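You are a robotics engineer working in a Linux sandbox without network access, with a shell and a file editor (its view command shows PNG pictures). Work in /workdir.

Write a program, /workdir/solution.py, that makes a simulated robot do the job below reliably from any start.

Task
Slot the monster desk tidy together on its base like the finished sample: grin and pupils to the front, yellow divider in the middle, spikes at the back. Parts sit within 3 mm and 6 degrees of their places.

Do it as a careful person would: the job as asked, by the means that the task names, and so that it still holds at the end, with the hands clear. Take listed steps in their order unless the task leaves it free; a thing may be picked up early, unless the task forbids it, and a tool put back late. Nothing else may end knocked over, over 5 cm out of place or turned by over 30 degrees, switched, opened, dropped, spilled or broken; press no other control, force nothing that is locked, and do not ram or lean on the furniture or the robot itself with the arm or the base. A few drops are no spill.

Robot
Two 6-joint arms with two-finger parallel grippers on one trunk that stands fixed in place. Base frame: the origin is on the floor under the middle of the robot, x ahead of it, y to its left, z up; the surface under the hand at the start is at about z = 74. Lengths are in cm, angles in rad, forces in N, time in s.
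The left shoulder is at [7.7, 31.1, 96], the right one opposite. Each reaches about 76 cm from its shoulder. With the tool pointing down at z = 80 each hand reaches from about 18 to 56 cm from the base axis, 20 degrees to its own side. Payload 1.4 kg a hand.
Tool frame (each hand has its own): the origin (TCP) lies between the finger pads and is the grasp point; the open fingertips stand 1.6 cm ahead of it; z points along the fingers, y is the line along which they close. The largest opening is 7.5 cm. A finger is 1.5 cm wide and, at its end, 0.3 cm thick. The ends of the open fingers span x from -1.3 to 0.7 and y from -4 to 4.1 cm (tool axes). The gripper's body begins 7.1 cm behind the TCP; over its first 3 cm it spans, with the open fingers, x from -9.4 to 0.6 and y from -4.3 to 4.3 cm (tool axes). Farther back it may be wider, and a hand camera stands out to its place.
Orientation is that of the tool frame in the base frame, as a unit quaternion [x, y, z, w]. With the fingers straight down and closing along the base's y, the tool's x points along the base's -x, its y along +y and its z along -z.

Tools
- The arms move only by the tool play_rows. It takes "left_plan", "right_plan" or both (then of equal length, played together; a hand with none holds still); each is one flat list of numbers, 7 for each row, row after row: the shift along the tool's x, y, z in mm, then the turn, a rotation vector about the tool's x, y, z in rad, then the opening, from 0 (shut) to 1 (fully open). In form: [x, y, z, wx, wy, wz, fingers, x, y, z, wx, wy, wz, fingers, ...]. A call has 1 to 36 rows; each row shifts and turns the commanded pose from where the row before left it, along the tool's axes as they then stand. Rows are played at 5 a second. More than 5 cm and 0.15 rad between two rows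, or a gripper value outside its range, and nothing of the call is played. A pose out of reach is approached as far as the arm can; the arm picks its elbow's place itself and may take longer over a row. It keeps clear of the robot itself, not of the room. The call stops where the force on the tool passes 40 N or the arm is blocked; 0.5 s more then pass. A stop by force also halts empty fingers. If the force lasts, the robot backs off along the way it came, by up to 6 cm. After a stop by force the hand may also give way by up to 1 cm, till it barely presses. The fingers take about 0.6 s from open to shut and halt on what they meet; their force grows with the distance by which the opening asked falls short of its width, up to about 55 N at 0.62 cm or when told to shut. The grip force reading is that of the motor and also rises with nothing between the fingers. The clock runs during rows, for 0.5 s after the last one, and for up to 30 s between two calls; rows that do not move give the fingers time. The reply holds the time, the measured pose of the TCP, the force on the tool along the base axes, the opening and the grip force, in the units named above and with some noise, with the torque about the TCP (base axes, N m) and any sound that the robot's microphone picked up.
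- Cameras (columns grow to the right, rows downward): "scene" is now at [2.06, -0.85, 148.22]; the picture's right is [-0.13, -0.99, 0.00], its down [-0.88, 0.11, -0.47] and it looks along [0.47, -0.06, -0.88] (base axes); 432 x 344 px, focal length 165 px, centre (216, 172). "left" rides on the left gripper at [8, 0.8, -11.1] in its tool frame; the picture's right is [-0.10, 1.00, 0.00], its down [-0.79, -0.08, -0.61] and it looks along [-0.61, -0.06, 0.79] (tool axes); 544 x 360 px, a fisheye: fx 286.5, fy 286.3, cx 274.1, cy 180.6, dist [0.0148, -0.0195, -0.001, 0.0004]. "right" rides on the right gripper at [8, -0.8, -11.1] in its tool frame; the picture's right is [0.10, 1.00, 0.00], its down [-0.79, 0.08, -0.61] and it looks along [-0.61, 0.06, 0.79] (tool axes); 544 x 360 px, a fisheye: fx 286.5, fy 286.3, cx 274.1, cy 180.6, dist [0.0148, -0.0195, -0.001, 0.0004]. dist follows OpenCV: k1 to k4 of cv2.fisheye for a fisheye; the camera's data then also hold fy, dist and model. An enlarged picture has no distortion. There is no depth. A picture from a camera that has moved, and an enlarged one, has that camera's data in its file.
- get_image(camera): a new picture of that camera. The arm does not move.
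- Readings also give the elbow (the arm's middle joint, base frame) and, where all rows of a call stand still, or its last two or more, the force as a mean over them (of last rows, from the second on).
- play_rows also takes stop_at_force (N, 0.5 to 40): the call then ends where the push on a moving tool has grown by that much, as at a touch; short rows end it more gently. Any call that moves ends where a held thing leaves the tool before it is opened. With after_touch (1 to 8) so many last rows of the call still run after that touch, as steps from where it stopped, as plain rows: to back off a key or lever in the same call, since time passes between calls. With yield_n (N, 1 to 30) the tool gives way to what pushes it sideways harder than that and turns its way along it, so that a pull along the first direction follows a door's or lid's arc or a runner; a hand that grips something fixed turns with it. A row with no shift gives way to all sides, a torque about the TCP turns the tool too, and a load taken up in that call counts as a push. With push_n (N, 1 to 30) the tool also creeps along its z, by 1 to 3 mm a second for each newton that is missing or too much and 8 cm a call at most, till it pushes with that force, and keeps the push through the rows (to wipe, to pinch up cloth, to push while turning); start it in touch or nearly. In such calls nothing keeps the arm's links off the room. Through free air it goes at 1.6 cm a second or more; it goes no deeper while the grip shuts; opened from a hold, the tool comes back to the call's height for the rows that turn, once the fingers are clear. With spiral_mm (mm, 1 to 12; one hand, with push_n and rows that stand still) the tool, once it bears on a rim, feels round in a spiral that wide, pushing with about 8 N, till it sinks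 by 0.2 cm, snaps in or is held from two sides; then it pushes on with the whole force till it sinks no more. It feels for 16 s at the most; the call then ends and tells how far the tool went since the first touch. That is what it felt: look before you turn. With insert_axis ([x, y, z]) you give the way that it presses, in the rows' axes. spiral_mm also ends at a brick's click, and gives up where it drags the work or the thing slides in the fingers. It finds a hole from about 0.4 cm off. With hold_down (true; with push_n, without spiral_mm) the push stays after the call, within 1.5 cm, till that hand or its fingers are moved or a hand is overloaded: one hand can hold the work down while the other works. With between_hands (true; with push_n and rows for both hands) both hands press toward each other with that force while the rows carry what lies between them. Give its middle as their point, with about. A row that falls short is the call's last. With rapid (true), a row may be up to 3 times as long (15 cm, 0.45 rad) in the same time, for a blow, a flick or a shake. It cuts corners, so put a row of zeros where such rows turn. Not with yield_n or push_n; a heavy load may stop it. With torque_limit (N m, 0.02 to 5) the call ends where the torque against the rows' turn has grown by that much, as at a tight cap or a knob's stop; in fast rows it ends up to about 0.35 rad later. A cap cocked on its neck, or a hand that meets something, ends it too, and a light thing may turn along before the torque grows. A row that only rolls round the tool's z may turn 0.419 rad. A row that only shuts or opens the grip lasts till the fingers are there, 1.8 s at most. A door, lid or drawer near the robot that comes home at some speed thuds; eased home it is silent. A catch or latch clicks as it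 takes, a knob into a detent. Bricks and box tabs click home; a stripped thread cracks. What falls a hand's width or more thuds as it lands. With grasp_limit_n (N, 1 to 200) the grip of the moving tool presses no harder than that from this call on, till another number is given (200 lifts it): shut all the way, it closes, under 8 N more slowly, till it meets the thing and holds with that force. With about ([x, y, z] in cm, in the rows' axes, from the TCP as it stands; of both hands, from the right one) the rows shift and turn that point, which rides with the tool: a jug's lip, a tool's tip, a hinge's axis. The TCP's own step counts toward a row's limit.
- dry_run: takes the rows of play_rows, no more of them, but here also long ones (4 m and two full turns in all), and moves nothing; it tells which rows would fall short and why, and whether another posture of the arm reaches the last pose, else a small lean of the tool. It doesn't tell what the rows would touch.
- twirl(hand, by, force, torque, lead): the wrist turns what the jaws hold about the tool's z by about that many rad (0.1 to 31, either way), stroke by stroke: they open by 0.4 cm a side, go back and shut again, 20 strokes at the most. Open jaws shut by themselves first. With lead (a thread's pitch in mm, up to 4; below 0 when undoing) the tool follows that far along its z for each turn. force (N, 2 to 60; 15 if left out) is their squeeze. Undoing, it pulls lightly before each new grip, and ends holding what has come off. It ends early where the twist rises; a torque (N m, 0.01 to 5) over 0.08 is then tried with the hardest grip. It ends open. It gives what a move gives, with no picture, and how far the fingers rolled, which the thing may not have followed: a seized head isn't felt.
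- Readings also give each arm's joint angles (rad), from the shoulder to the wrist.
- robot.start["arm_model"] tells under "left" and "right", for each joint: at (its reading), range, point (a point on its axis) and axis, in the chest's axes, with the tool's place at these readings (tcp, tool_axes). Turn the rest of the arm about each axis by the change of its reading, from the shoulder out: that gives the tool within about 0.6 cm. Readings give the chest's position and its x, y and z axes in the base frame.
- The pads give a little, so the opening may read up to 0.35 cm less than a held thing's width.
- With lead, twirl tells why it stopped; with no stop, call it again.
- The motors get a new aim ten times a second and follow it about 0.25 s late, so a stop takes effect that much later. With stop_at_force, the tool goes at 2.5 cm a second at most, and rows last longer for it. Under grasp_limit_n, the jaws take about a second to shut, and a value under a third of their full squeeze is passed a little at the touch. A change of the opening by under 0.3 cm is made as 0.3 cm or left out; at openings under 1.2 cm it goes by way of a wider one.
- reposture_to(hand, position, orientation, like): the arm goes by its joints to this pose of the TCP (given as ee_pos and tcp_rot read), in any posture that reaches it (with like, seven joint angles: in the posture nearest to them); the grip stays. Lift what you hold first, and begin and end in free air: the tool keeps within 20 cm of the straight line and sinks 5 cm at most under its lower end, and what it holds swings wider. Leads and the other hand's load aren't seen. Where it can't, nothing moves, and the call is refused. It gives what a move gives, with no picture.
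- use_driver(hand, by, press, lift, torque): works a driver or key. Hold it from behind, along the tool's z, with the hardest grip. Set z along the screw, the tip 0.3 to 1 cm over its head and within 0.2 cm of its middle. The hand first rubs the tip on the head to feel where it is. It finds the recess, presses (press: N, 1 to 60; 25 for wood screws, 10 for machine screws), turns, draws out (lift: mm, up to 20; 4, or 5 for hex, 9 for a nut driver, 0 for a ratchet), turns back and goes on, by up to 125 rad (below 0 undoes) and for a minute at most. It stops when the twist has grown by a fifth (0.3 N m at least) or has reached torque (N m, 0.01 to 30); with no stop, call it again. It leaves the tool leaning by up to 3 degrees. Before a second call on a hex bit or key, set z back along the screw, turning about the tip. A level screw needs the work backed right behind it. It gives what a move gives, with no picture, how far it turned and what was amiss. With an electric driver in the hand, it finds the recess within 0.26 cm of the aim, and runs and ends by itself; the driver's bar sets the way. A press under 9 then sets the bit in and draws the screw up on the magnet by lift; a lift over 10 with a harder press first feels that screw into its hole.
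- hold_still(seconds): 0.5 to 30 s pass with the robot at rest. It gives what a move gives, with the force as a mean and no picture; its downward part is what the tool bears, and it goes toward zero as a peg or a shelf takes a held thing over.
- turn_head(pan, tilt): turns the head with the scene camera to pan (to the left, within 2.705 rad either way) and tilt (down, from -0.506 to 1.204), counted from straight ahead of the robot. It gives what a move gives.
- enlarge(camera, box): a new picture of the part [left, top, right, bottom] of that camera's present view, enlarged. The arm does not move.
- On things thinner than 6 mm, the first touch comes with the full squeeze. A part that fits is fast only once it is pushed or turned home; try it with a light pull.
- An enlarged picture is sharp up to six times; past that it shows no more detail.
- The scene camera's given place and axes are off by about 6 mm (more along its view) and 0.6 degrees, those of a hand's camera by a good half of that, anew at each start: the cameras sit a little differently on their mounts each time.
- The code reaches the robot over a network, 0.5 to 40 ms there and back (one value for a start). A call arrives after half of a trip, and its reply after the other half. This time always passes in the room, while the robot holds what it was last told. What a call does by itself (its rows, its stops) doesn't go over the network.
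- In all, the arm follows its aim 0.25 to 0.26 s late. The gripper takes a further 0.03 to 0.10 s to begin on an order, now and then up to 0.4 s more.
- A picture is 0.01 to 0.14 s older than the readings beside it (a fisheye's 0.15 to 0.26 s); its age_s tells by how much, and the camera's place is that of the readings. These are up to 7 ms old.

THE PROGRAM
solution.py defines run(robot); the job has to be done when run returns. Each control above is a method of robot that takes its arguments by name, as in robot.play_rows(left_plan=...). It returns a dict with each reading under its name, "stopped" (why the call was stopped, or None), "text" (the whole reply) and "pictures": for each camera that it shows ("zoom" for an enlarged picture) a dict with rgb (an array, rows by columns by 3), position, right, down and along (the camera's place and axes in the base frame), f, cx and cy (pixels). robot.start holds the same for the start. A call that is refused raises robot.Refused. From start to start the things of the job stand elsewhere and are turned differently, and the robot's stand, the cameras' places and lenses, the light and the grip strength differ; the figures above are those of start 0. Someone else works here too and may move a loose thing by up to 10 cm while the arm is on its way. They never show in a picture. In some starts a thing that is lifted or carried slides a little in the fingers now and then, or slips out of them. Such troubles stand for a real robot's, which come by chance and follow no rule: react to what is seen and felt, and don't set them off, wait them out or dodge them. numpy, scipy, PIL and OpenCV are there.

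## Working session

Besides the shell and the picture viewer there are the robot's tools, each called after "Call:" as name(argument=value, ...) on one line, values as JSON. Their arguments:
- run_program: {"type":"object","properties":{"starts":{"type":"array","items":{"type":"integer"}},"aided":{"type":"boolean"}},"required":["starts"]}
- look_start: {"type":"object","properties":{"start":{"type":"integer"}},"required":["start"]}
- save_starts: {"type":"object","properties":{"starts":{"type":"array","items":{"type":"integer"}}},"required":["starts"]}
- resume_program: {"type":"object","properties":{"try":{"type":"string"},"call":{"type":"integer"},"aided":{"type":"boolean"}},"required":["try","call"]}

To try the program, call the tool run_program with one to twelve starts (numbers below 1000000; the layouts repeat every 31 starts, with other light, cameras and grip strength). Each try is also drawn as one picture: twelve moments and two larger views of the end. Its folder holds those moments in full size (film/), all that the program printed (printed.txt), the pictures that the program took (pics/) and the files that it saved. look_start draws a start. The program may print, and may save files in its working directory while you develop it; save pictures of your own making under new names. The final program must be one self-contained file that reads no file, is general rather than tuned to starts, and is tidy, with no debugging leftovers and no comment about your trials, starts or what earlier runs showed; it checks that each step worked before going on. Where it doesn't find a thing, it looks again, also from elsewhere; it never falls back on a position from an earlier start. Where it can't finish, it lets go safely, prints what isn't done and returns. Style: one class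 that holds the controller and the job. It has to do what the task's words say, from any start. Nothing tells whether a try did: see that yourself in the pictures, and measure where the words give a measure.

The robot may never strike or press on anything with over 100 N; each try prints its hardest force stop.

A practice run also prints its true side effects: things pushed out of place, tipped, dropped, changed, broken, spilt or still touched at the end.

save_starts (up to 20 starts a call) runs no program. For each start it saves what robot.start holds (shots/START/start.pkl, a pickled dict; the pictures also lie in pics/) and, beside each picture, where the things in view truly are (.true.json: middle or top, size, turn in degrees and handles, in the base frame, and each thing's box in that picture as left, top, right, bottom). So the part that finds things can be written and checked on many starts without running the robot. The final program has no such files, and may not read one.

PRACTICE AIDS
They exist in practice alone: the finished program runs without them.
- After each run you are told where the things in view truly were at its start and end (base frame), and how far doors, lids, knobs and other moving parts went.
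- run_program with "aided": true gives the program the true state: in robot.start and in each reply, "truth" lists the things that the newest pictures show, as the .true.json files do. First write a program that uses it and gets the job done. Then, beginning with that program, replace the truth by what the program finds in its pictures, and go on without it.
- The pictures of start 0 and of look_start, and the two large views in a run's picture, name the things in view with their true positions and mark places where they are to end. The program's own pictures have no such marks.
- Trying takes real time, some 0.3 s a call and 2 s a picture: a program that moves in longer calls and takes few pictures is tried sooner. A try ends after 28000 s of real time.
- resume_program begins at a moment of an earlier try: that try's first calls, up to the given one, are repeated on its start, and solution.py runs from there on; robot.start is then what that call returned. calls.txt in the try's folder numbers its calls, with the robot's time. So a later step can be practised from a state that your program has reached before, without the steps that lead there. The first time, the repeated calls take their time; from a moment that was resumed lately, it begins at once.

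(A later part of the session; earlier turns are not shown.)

```bash
cd /workdir; cat src/10_head.py src/20_class.py
```

```text
"""Slots the monster desk tidy together on its base.

The head camera finds the parts. Each part is then picked up by the hand that
can best reach both ends of its trip and is steered into place by fitting the
parts' outlines to the pictures of both hand cameras.

Lengths are in cm and angles in rad; poses are 4 x 4 matrices. A part's own
axes are x across it, y from its front to its back and z up from its foot.
"""
import contextlib
import functools
import itertools
from types import SimpleNamespace as Record

import cv2
import numpy as np
from numpy.linalg import inv as inverse
from scipy.linalg import block_diag
from scipy.spatial import ConvexHull
from scipy.spatial.transform import Rotation

DEGREE = np.pi / 180
X, Y, Z = np.eye(3)
HANDS = {"left": 1, "right": -1}
OTHER = {"left": "right", "right": "left"}

# The arms.
SHOULDER = np.array([6.0, 30.0, 96.0])
SHOULDER_OFFSET, UPPER_ARM, FOREARM, ELBOW_KINK = 2.0, 26.4, 25.22, 0.24
WRIST_LINK, TOOL_LENGTH, TOOL_OFFSET = 7.39, 16.63, 4.4
JOINT_RANGE = np.array([[-2.583, 3.019], [-1.536, 2.059], [0.035, 3.054],
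                        [-1.536, 1.536], [0.035, 3.107], [-2.059, 2.059]])
JOINT_PACE = np.array([32, 32, 28, 22, 22, 16])
MAX_STRETCH, MAX_OPENING, FINGERTIP = 51.0, 7.5, 1.6
TOOL_DOWN = np.diag([-1.0, 1.0, -1.0, 1.0])
# A finger's straight edge, and its sections along the tool: z, the other edge and the thickness.
FINGER_EDGE = 0.65
FINGER = [(1.55, -0.53, 0.29), (-0.2, -1.96, 0.57), (-4.2, -6.4, 2.8), (-5.2, -9.5, 3.0),
          (-6.0, -9.5, 3.0)]
# Balls round a hand and its camera: x, y, z and radius. The robot keeps its links farther apart.
HAND_BALLS = np.array([(-4.4, 0, -12, 4.0), (-2, 2.5, -6, 4.2), (-2, -2.5, -6, 4.2),
                       (-7, 2.5, -6.5, 4.0), (-7, -2.5, -6.5, 4.0), (-0.5, 2, -0.5, 2.8),
                       (-0.5, -2, -0.5, 2.8), (3.5, 0, -13, 2.5), (8.6, 0, -11.6, 2.9)])
LINK_RADIUS = 4.8
KEEP_OUT = np.r_[np.full(11, LINK_RADIUS + 2.0), HAND_BALLS[:, 3]]
MAP_SCALE, GRIP_FORCE, LIGHT_GRIP, PRESS, LIFT = 9.0, 40.0, 8.0, 1.2, 3.6
LEANS, EYE_LEANS = np.array([4, 7, 10]) * DEGREE, np.array([16, 24]) * DEGREE
MAX_MOVES, MAX_ATTEMPTS = 25, 12
HANDY_X, MAX_DRAG = 53.3, 4.2
PARKING = {"left": (19.0, 38.0, 100.0), "right": (19.0, -46.0, 100.0)}

# The kit.
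TABLE_Z, BOARD_Z = 74.0, 74.9
THICKNESS, SLOT_WIDTH, CHAMFER = 0.6, 0.68, 0.15
BASE_HEIGHT, GROOVE_DEPTH, GROOVE_X, GROOVE_LENGTH = 1.4, 0.7, 5.0, 11.35
WALL_HEIGHT, SLOT_PITCH, TAB_X, TAB_HEIGHT = 8.0, 4.0, 2.6, 1.2
EYE_RADIUS, EYE_MIDDLE, EYE_THICKNESS = 1.68, 1.3, 1.58

# Colour classes and their typical red, green and blue.
GREY, WOOD, PURPLE, ORANGE, YELLOW, GREEN, UNKNOWN = range(7)
TINTS = np.array([[0, 0, 0], [0.72, 0.57, 0.4], [0.576, 0.389, 0.72], [0.882, 0.441, 0.168],
                  [0.773, 0.611, 0.17], [0.573, 0.764, 0.298]])
HUES = np.array([0, 36, 274, 20, 52, 85])


def doubt(cm, degrees):
    """Standard errors along and about a body's own three axes."""
    return np.r_[np.ones(3) * cm, np.ones(3) * degrees * DEGREE]


# An arm's unknowns: its joints' offsets, its trunk's pose and its camera's mount.
ARM_DOUBT = np.r_[np.array([0.8, 0.7, 0.8, 2.0, 2.0, 2.6]) * DEGREE,
                  doubt(0.6, 0.7), doubt((0.3, 0.3, 0.45), 0.4)]
HEAD_DOUBT, MODEL_DOUBT = doubt((0.5, 0.5, 0.9), 0.6), doubt(0.015, 0.12)


def shift(x=0.0, y=0.0, z=0.0):
    pose = np.eye(4)
    pose[:3, 3] = x, y, z
    return pose


def turn(vector, about=(0.0, 0.0, 0.0)):
    pose = np.eye(4)
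    pose[:3, :3] = cv2.Rodrigues(np.asarray(vector, float))[0]
    pose[:3, 3] = about - pose[:3, :3] @ about
    return pose


def frame(x_axis, y_axis, z_axis, origin):
    left, _, right = np.linalg.svd(np.array([x_axis, y_axis, z_axis], float).T)
    pose = shift(*origin)
    pose[:3, :3] = left @ right
    return pose


def place(pose, points):
    """Points carried by one pose, or by each of a stack of poses."""
    moved = np.asarray(points, float) @ np.swapaxes(pose[..., :3, :3], -1, -2)
    return moved + (pose[:3, 3] if pose.ndim == 2 else pose[:, None, :3, 3])


def gap(pose, goal):
    """The shift and the rotation vector, in common axes, from a pose to a goal."""
    rotation = Rotation.from_matrix(goal[:3, :3] @ pose[:3, :3].T).as_rotvec()
    return np.r_[goal[:3, 3] - pose[:3, 3], rotation]


def twist(step):
    return shift(*step[:3]) @ turn(step[3:])


def adjoint(pose):
    """Turns a small step in the pose's own axes into one about the room's origin."""
    axes = pose[:3, :3]
    return np.block([[axes, np.cross(pose[:3, 3], axes.T).T], [np.zeros((3, 3)), axes]])


def dot(vectors, others):
    return (vectors * others).sum(axis=-1)


def length(vectors):
    return np.linalg.norm(vectors, axis=-1)


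def unit(vectors):
    return vectors / (length(vectors)[..., None] + 1e-12)


def arm_plane(heading):
    """The level directions along and across an arm with this heading."""
    outward = np.multiply.outer(np.cos(heading), X) + np.multiply.outer(np.sin(heading), Y)
    return outward, np.cross(Z, outward)


def link(pitch, outward):
    return np.sin(pitch)[..., None] * outward + np.cos(pitch)[..., None] * Z


def arm_angles(hand, tools):
    """The joint angles for tool poses, and by how much they keep within the arm's reach."""
    side, across, ahead = HANDS[hand], tools[..., :3, 0], tools[..., :3, 2]
    wrist = tools[..., :3, 3] - TOOL_OFFSET * across - TOOL_LENGTH * ahead - SHOULDER * (1, side, 1)
    heading = np.arctan2(wrist[..., 1], wrist[..., 0])
    outward, sideways = arm_plane(heading)
    pitch = np.arctan2(dot(ahead, outward), ahead[..., 2]) % (2 * np.pi)
    span = wrist - SHOULDER_OFFSET * outward - WRIST_LINK * link(pitch, outward)
    bend = (dot(span, span) - UPPER_ARM ** 2 - FOREARM ** 2) / (2 * UPPER_ARM * FOREARM)
    bend = np.arccos(np.clip(bend, -1, 1))
    lift = np.arctan2(dot(span, outward), span[..., 2]) - np.arctan2(
        FOREARM * np.sin(bend), UPPER_ARM + FOREARM * np.cos(bend))
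    unrolled = np.cross(sideways, link(pitch, outward))
    roll = np.arctan2(dot(np.cross(unrolled, across), ahead), dot(unrolled, across))
    angles = np.stack([-side * heading, lift, bend + ELBOW_KINK, pitch - lift - bend - ELBOW_KINK,
                       np.arccos(np.clip(-side * dot(ahead, sideways), -1, 1)), -side * roll], -1)
    slack = np.minimum(angles - JOINT_RANGE[:, 0], JOINT_RANGE[:, 1] - angles).min(axis=-1)
    return angles, np.minimum(slack, (MAX_STRETCH - length(span)) / 10)


def arm_chain(hand, angles):
    """The tool pose for joint angles, and each joint's place and axis."""
    side = HANDS[hand]
    heading, lift, bend, flex, swing, roll = np.moveaxis(angles, -1, 0)
    outward, sideways = arm_plane(-side * heading)
    last = link(lift + bend + flex, outward)
    joints = SHOULDER * (1, side, 1) + np.cumsum(np.stack(
        [0 * last, SHOULDER_OFFSET * outward, UPPER_ARM * link(lift, outward),
         FOREARM * link(lift + bend - ELBOW_KINK, outward), WRIST_LINK * last, 0 * last], -2), -2)
    ahead = np.sin(swing)[..., None] * last - side * np.cos(swing)[..., None] * sideways
    unrolled = np.cross(sideways, last)
    across = (np.cos(roll)[..., None] * unrolled
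              - side * np.sin(roll)[..., None] * np.cross(ahead, unrolled))
    tools = np.tile(np.eye(4), angles.shape[:-1] + (1, 1))
    tools[..., :3, :] = np.stack([across, np.cross(ahead, across), ahead, joints[..., 5, :]
                                  + TOOL_OFFSET * across + TOOL_LENGTH * ahead], -1)
    axes = [0 * last - side * Z, sideways, sideways, sideways, -side * unrolled, -side * ahead]
    return tools, joints, np.stack(axes, -2)


def solid(corners, colour=UNKNOWN):
    """A convex body as its corners and its outward planes."""
    corners = np.asarray(corners, float)
    planes = np.unique(ConvexHull(corners).equations.round(5), axis=0)
    return Record(corners=corners, planes=planes, colour=colour)


def block(xs, ys, zs):
    return solid(list(itertools.product(xs, ys, zs)))


def plate(outline, thickness):
    return solid([(x, y, z) for x, z in outline for y in (-thickness / 2, thickness / 2)])


def edge(start, end, face, other_face, colour, mark=False, pitch=0.2):
    """Spots along an edge: place, direction, two face normals, colour and kind.

    The rim of a dark mark has the surface's normal and the way into the mark.
    """
    start, end = np.asarray(start, float), np.asarray(end, float)
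    count = max(1, round(length(end - start) / pitch))
    spots = start + (np.arange(count)[:, None] + 0.5) / count * (end - start)
    shared = np.r_[unit(end - start), face, other_face, colour, mark]
    return np.c_[spots, np.tile(shared, (count, 1))]


def prism_edges(outline, thickness, colour):
    """The outer edges of a plate whose outline runs anticlockwise in x and z."""
    corners = np.array([(x, 0.0, z) for x, z in outline])
    sides = np.roll(corners, -1, axis=0) - corners
    normals = unit(np.cross(Y, sides))
    half, edges = Y * thickness / 2, []
    for i, (corner, side) in enumerate(zip(corners, sides)):
        edges += [edge(corner + s * half, corner + side + s * half, s * Y, normals[i], colour)
                  for s in (-1, 1)]
        if sides[i - 1] @ normals[i] > 1e-6:
            edges.append(edge(corner - half, corner + half, normals[i - 1], normals[i], colour))
    return edges


def mark_edges(corners, normal, colour):
    corners = np.asarray(corners, float)
    edges = []
    for start, end in zip(corners, np.roll(corners, -1, axis=0)):
        inward = unit(np.cross(normal, end - start))
        inward *= np.sign(inward @ (corners.mean(axis=0) - start))
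        edges.append(edge(start, end, normal, inward, colour, mark=True))
    return edges


def shape(solids, edges=(), colour=None):
    for piece in solids if colour else ():
        piece.colour = colour
    corners = np.vstack([piece.corners for piece in solids])
    low, high = corners.min(axis=0), corners.max(axis=0)
    return Record(solids=solids, edges=np.vstack([np.zeros((0, 14)), *edges]), low=low, high=high,
                  middle=(low + high) / 2, radius=length(high - low) / 2,
                  box=block(*zip(low, high)))


def skin(solids, pitch):
    """Points spread over the surfaces of these solids."""
    points = []
    for piece in solids:
        for corners in piece.corners[ConvexHull(piece.corners).simplices]:
            count = int(2 * length(corners - np.roll(corners, 1, axis=0)).max() / pitch) + 1
            a, b = np.triu_indices(count + 1)
            points.append(np.c_[a, b - a, count - b] @ corners / count)
    points = np.vstack([piece.corners for piece in solids] + points)
    return points[np.unique(np.round(points / pitch), axis=0, return_index=True)[1]]


def placed_edges(pose, edges):
    axes = edges[:, 3:12].reshape(-1, 3, 3) @ pose[:3, :3].T
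    return np.c_[place(pose, edges[:, :3]), axes.reshape(-1, 9), edges[:, 12:]]


def joined(pieces):
    """One shape from pairs of a shape and its pose."""
    solids = [solid(place(pose, part.corners), part.colour)
              for piece, pose in pieces for part in piece.solids]
    return shape(solids, [placed_edges(pose, piece.edges) for piece, pose in pieces])


def slot_outline(x, mouth, end):
    """A slot's corners in their anticlockwise order round the panel."""
    way = np.sign(end - mouth)
    half = way * SLOT_WIDTH / 2
    near = [(half + way * CHAMFER, mouth), (half, mouth + way * CHAMFER), (half, end)]
    return [(x - dx, z) for dx, z in near] + [(x + dx, z) for dx, z in near[::-1]]


def comb(half_width, slots, heights):
    """The teeth between a panel's slots."""
    cuts = [x + s * SLOT_WIDTH / 2 for x in slots for s in (-1, 1)]
    return [block(xs, (-THICKNESS / 2, THICKNESS / 2), heights)
            for xs in np.reshape([-half_width, *cuts, half_width], (-1, 2))]


def side_shape():
    half, top = 5.6, GROOVE_DEPTH + WALL_HEIGHT
    floor, slots = top - WALL_HEIGHT / 2, (-SLOT_PITCH, 0.0, SLOT_PITCH)
    outline = [(-half, 0), (half, 0), (half, top)]
    for x in slots[::-1]:
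        outline += slot_outline(x, top, floor)
    outline.append((-half, top))
    solids = comb(half, [], (0, floor)) + comb(half, slots, (floor, top))
    return shape(solids, prism_edges(outline, THICKNESS, PURPLE), PURPLE)


def cross_shape(colour, top, crests=(), marks=()):
    half, roof, slots = 6.6, WALL_HEIGHT / 2 + 0.04, (-GROOVE_X, GROOVE_X)
    outline = [(-half, 0), *slot_outline(slots[0], 0, roof), *slot_outline(slots[1], 0, roof),
               (half, 0), (half, top), *itertools.chain(*crests), (-half, top)]
    solids = comb(half, slots, (0, roof)) + comb(half, [], (roof, top))
    solids += [plate(crest, THICKNESS) for crest in crests]
    return shape(solids, prism_edges(outline, THICKNESS, colour) + list(marks), colour)


def face_shape():
    top, tip = WALL_HEIGHT, WALL_HEIGHT + TAB_HEIGHT
    tabs = [[(x + 0.6, top), (x + 0.6, tip - 0.12), (x + 0.5, tip), (x - 0.5, tip),
             (x - 0.6, tip - 0.12), (x - 0.6, top)] for x in (TAB_X, -TAB_X)]
    grin = [(3.83 * np.cos(a), -THICKNESS / 2, 6.0 - 3.6 * np.sin(a))
            for a in np.linspace(0, np.pi, 19)]
    return cross_shape(GREEN, top, tabs, mark_edges(grin, -Y, GREEN)[:-1])


def spiked_shape():
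    spikes = [[(x + 2.0, 9.5), (x, 12.0), (x - 2.0, 9.5)] for x in (4.4, 0.0, -4.4)]
    return cross_shape(ORANGE, 9.5, spikes)


def eye_shape():
    start = np.arcsin(EYE_MIDDLE / EYE_RADIUS)
    outline = [(EYE_RADIUS * np.cos(a), EYE_MIDDLE + EYE_RADIUS * np.sin(a))
               for a in np.linspace(-start, np.pi + start, 25)]
    socket = [(-0.65, -0.35, 0), (0.65, -0.35, 0), (0.65, 0.35, 0), (-0.65, 0.35, 0)]
    edges = prism_edges(outline, EYE_THICKNESS, GREY) + mark_edges(socket, -Z, GREY)
    return shape([plate(outline[::3], EYE_THICKNESS)], edges)


def base_shape():
    half, depth, top = 7.48, 13.56, BASE_HEIGHT
    outline = [(-half, 0.02), (half, 0.02), (half, top - 0.02), (-half, top - 0.02)]
    edges = prism_edges(outline, depth, WOOD)
    for x in (-GROOVE_X, GROOVE_X):
        edges += mark_edges([(x + a * SLOT_WIDTH / 2, b * GROOVE_LENGTH / 2, top)
                             for a, b in ((-1, -1), (1, -1), (1, 1), (-1, 1))], Z, WOOD)
    return shape([plate(outline, depth)], edges)


def board_shape():
    low = TABLE_Z - BOARD_Z
    outline = [(-41.0, low), (41.0, low), (41.0, 0), (-41.0, 0)]
    return shape([plate(outline, 32.0)], [part[::6] for part in prism_edges(outline, 32.0, GREY)])


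@functools.lru_cache(maxsize=64)
def gripper_shape(opening):
    solids = [block((-9.6, 0.8), (-4.5, 4.5), (-9.3, -6.0)),
              block((-9.4, -1.3), (-3.1, 3.1), (-20.0, -9.3))]
    edges = []
    for side in (-1, 1):
        levels = np.array([[(x, side * (opening / 2 + y), z) for x in (back, FINGER_EDGE)
                            for y in (0, thickness)] for z, back, thickness in FINGER])
        solids += [solid([*upper, *lower]) for upper, lower in zip(levels, levels[1:])]
        tip, pad = levels[:2]
        edges += [edge(tip[2], tip[3], X, Z, GREY, pitch=0.02),
                  edge(tip[3], pad[3], X, side * Y, GREY, pitch=0.1),
                  edge(tip[2], tip[0], -side * Y, Z, GREY),
                  edge(tip[0], pad[0], -side * Y, -X, GREY)]
    return shape(solids, edges)


@functools.lru_cache(maxsize=64)
def gripper_probes(opening):
    """Points and balls, as x, y, z and radius, that stand for the gripper and its camera."""
    solids = gripper_shape(opening).solids
    tips = [piece for piece in solids if piece.corners[:, 2].max() > -1]
    points = np.vstack([skin(tips, 0.55), skin(solids, 1.5)])
    camera = [(8.6, 0, -11.6, 2.7), (5.5, 0, -13.0, 1.8), (2.5, 0, -13.0, 1.8)]
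    return np.vstack([np.c_[points, np.zeros(len(points))], camera])


def arm_balls(hand, angles):
    """The centres of balls that enclose an arm: eleven along its links, then the hand's."""
    tools, joints, _ = arm_chain(hand, angles)
    links = [(joint, share) for joint in (1, 2) for share in np.arange(0.2, 1.1, 0.2)] + [(3, 1)]
    centres = [joints[:, joint] * (1 - share) + joints[:, joint + 1] * share for joint, share in links]
    return np.concatenate([np.stack(centres, 1), place(tools, HAND_BALLS[:, :3])], axis=1)


def room_between(sets, others, radii):
    """The least gap between each set of balls and one other such set."""
    return (length(sets[:, :, None] - others) - radii - radii[:, None]).min(axis=(1, 2))


SHAPES = {"base": base_shape(), "side": side_shape(), "divider": cross_shape(YELLOW, WALL_HEIGHT),
          "spiked": spiked_shape(), "face": face_shape(), "eye": eye_shape(),
          "board": board_shape(),
          "stand": shape([block((-3.0, 3.0), ys, (0, 2.0)) for ys in ((-1.2, -0.36), (0.36, 1.2))])}
# Round the board: the table, the window wall on the left and other people's things on the right.
SHAPES["room"] = shape([block((-99, 99), (-60, 70), (-20, TABLE_Z - BOARD_Z)),
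                        block((-99, -55), (-70, 70), (-20, 99)),
                        block((54.5, 99), (-10, 70), (-20, 10))])
WORK_AREA = shift(47.0, 0, BOARD_Z) @ turn(-Z * np.pi / 2)
FURNITURE = ("board", "room")
PANEL_COLOURS = {"side": PURPLE, "divider": YELLOW, "spiked": ORANGE, "face": GREEN}

# Each seat's kind of part and its pose on the base.
SEATS = {
    "right side": ("side", shift(GROOVE_X, 0, BASE_HEIGHT - GROOVE_DEPTH) @ turn(Z * np.pi / 2)),
    "left side": ("side", shift(-GROOVE_X, 0, BASE_HEIGHT - GROOVE_DEPTH) @ turn(Z * np.pi / 2)),
    "divider": ("divider", shift(0, 0, BASE_HEIGHT)),
    "spikes": ("spiked", shift(0, SLOT_PITCH, BASE_HEIGHT)),
    "face": ("face", shift(0, -SLOT_PITCH, BASE_HEIGHT)),
    "left eye": ("eye", shift(-TAB_X, -SLOT_PITCH, BASE_HEIGHT + WALL_HEIGHT)),
    "right eye": ("eye", shift(TAB_X, -SLOT_PITCH, BASE_HEIGHT + WALL_HEIGHT)),
}
SHAPES["sample"] = joined([(SHAPES["base"], np.eye(4))]
                          + [(SHAPES[kind], pose) for kind, pose in SEATS.values()])
HALF_TURN, QUARTER_TURN = turn(Z * np.pi), turn(X * np.pi / 2)
# For each kind: the heights over its seat at which it enters a joint, and the seats that bear it.
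CROSS_JOINT = ((WALL_HEIGHT, WALL_HEIGHT / 2), ("left side", "right side"))
JOINTS = {"side": ((GROOVE_DEPTH,), ()), "eye": ((TAB_HEIGHT,), ("face",)),
          "divider": CROSS_JOINT, "spiked": CROSS_JOINT, "face": CROSS_JOINT}
# How loose parts may be found: upright, on either face, on their heads or leaning on something.
STEADY_RESTS = [np.eye(4), QUARTER_TURN, inverse(QUARTER_TURN)]
EYE_RESTS = STEADY_RESTS + [QUARTER_TURN @ QUARTER_TURN]
PANEL_RESTS = STEADY_RESTS + [turn(X * lean * DEGREE) @ turn(Y * edge_down * np.pi / 2)
                              for lean in (25, -25, 50, -50, 72, -72) for edge_down in range(4)]


def pinches(spot, ahead, closing, width, opening, cost, lean=0.0, firm=True):
    """The two grasps, in a part's axes, whose fingertips reach a spot."""
    return [Record(pose=frame(np.cross(way, ahead), way, ahead, spot - FINGERTIP * ahead),
                   width=width, opening=opening, cost=cost, lean=lean, firm=firm)
            for way in (closing, -closing)]


def panel_grasps(kind, top, places, flank, slot, tooth):
    """Pinches of a panel's faces from all round, and of its outer teeth for when it lies flat.

    A leaning pinch reaches farther, and pulls the panel straight as it is lifted.
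    """
    half, grasps = SHAPES[kind].high[0], []
    holds = [(x, top - 1.3, 0, lean, 0.12 * (abs(x) - min(np.abs(places))) + 5 * abs(lean) + 100 * lean ** 2)
             for x in places for lean in np.r_[0, LEANS, -LEANS]]
    for side in (-1, 1):
        holds += [(side * (half - 1.0), flank, -side * 90, 0, 1), (side * 2, 1.3, 180, 0, 1)]
    for (x, z, inward, lean, cost), tilt in itertools.product(holds, np.arange(-70, 71, 10) * DEGREE):
        ahead = np.sin(inward * DEGREE + tilt) * X - np.cos(inward * DEGREE + tilt) * Z
        spot = np.array([x, 0, z + 2.5 * abs(lean)]) + 1.4 * ahead
        grasps += pinches(spot, ahead, Y, THICKNESS, 2.2 + 3 * abs(lean), cost + 0.5 * tilt ** 2, lean)
    width = half - slot - SLOT_WIDTH / 2
    for side, face, tilt in itertools.product((-1, 1), (-1, 1), np.arange(-40, 41, 10) * DEGREE):
        spot = np.array([side * (half - width / 2), face * (0.2 - 0.6 * abs(np.sin(tilt))), tooth])
        ahead = face * np.cos(tilt) * Y + np.sin(tilt) * Z
        grasps += pinches(spot, ahead, X, width, width + 0.32, 4 + 2 * abs(tilt), firm=False)
    return grasps


def eye_grasps():
    """Pinches of an eye's faces and of its rim, from all round."""
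    grasps, middle = [], EYE_MIDDLE * Z
    for angle in np.arange(48) * np.pi / 24:
        ahead = np.sin(angle) * X - np.cos(angle) * Z
        cost = 0.3 * (1 - np.cos(angle))
        for lean in np.r_[0, EYE_LEANS, -EYE_LEANS] if np.cos(angle) > 0.7 else [0]:
            grasps += pinches(middle + (0.7 - 2 * abs(lean)) * ahead, ahead, Y, EYE_THICKNESS,
                              2.9 + 2 * abs(lean), cost + 12 * abs(lean), lean)
        ahead = np.sin(angle) * Y - np.cos(angle) * Z
        for depth in (0.25, 0.8):
            grasps += pinches(middle + depth * ahead, ahead, X, 2 * EYE_RADIUS, 4.5, cost + 1.1 - depth)
    return grasps


GRASPS = {"side": panel_grasps("side", GROOVE_DEPTH + WALL_HEIGHT, (2, -2), 3.0, SLOT_PITCH, 6.6),
          "divider": panel_grasps("divider", WALL_HEIGHT, (0, 2, -2, 4, -4), 6.0, GROOVE_X, 1.9),
          "spiked": panel_grasps("spiked", 10.0, (0, 2, -2, 4, -4), 10.1, GROOVE_X, 1.9),
          "face": panel_grasps("face", WALL_HEIGHT, (0, 2, -2, 4, -4), 6.0, GROOVE_X, 1.9),
          "eye": eye_grasps()}




class Trouble(Exception):
    """A step did not work out."""


class DeskTidyJob:
    """The controller and the job."""

    def __init__(self, robot):
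        self.robot, self.readings = robot, {}
        self.random = np.random.default_rng(0)
        self.cast = {camera: np.ones(3) for camera in (*HANDS, "scene")}
        self.estimate, self.covariance = np.zeros(0), np.zeros((0, 0))
        self.head_slot = self.allot(HEAD_DOUBT)
        self.arms = {hand: Record(slot=self.allot(ARM_DOUBT), angles=None, gripper=Record(
            kind="gripper", holder=hand, anchor=np.eye(4), slot=None)) for hand in HANDS}
        self.bodies, self.base, self.board = [], None, None
        self.setbacks, self.calibrated = 0, False
        self.read(robot.start)
        for hand, arm in self.arms.items():
            arm.lens = robot.start["pictures"][hand]
            arm.mount = inverse(arm.reading) @ self.camera_pose(arm.lens)
            arm.opening = arm.width

    def read(self, reply):
        """Takes in a reply's readings; an arm's errors drift as it moves."""
        self.readings.update(reply)
        for hand, arm in self.arms.items():
            arm.reading = shift(*self.readings[hand + "_ee_pos"])
            arm.reading[:3, :3] = Rotation.from_quat(self.readings[hand + "_tcp_rot"]).as_matrix()
            angles, arm.width = arm_angles(hand, arm.reading)[0], self.readings[hand + "_grip_width"]
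            if arm.angles is not None:
                travel = min(length(angles - arm.angles), 1.0)
                self.loosen(arm.slot, np.full(6, np.sqrt(0.0002 + 0.02 * travel) * DEGREE))
            arm.angles, arm.gripper.shape = angles, gripper_shape(round(max(arm.width, 0), 2))
        self.refresh()
        return reply

    def named(self, *kinds):
        return [body for body in self.bodies if body.kind in kinds]

    def landmarks(self):
        return self.named("base", "sample", *PANEL_COLOURS)

    def besides(self, body):
        return [other for other in self.bodies if other is not body]

    def forget(self, body):
        self.bodies = self.besides(body)

    def load(self, hand):
        return next((body for body in self.bodies if body.holder == hand), None)

    # ---------------------------------------------------------------- the estimate
    # One Kalman filter holds the errors of the arms, the cameras and the bodies' poses.

    def allot(self, doubts):
        start = len(self.estimate)
        self.estimate = np.r_[self.estimate, np.zeros(len(doubts))]
        self.covariance = block_diag(self.covariance, np.diag(doubts ** 2))
        return np.arange(start, len(self.estimate))

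    def loosen(self, slot, doubts):
        self.covariance[slot[:len(doubts)], slot[:len(doubts)]] += doubts ** 2

    def new_body(self, kind):
        return Record(kind=kind, shape=SHAPES[kind], slot=self.allot(np.ones(6)), holder=None,
                      anchor=np.eye(4), pose=np.eye(4))

    def assume(self, body, pose, doubts, holder=None):
        """Starts a body's estimate afresh, standing in the room or riding with a hand."""
        body.holder, body.pose = holder, pose
        body.anchor = inverse(self.tool(holder)) @ pose if holder else pose
        self.estimate[body.slot] = self.covariance[body.slot] = self.covariance[:, body.slot] = 0
        self.loosen(body.slot, doubts)

    def fasten(self, body, pose, doubts):
        """Starts a body's estimate afresh, sharing the errors of the base's."""
        self.assume(body, pose, doubts)
        rates = np.eye(len(self.estimate))
        rates[body.slot] += adjoint(inverse(pose)) @ self.motion(self.base)
        self.covariance = rates @ self.covariance @ rates.T

    def trunk(self, hand):
        chest = shift(z=SHOULDER[2])
        return chest @ twist(self.estimate[self.arms[hand].slot[6:12]]) @ inverse(chest)

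    def tool(self, hand):
        """Where the tool truly is."""
        arm = self.arms[hand]
        return self.trunk(hand) @ arm_chain(hand, arm.angles + self.estimate[arm.slot[:6]])[0]

    def solve(self, hand, tools):
        """The joint readings at which the tool is truly at these poses, and their slack."""
        angles, slack = arm_angles(hand, inverse(self.trunk(hand)) @ tools)
        angles = angles - self.estimate[self.arms[hand].slot[:6]]
        return angles, np.minimum(slack, arm_angles(hand, arm_chain(hand, angles)[0])[1])

    def eyepoint(self, hand):
        """The hand camera's pose in the tool's axes."""
        arm = self.arms[hand]
        return arm.mount @ twist(self.estimate[arm.slot[12:]])

    def refresh(self, view=None, bodies=()):
        """Brings the poses of the bodies and of a view into line with the estimate."""
        tools = {hand: self.tool(hand) for hand in HANDS}
        for body in (*self.bodies, *bodies, *self.grippers()):
            step = np.eye(4) if body.slot is None else twist(self.estimate[body.slot])
            body.pose = tools.get(body.holder, np.eye(4)) @ body.anchor @ step
        if view and view.holder:
            view.pose = tools[view.holder] @ self.eyepoint(view.holder)
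        elif view:
            view.pose = view.anchor @ twist(self.estimate[view.slot])

    def grippers(self):
        return [arm.gripper for arm in self.arms.values()]

    def motion(self, thing):
        """How a body or a camera moves in the room with each of the unknowns."""
        rates = np.zeros((6, len(self.estimate)))
        if thing.holder:
            slot = self.arms[thing.holder].slot
            _, joints, axes = arm_chain(thing.holder, self.arms[thing.holder].angles
                                        + self.estimate[slot[:6]])
            rates[:, slot[:6]] = np.c_[np.cross(joints, axes), axes].T
            rates[:, slot[6:12]] = adjoint(shift(z=SHOULDER[2]))
        if thing.slot is not None:
            rates[:, thing.slot] = adjoint(thing.pose)
        return rates

    def relative_motion(self, body, other):
        return adjoint(inverse(body.pose)) @ (self.motion(body) - self.motion(other))
```

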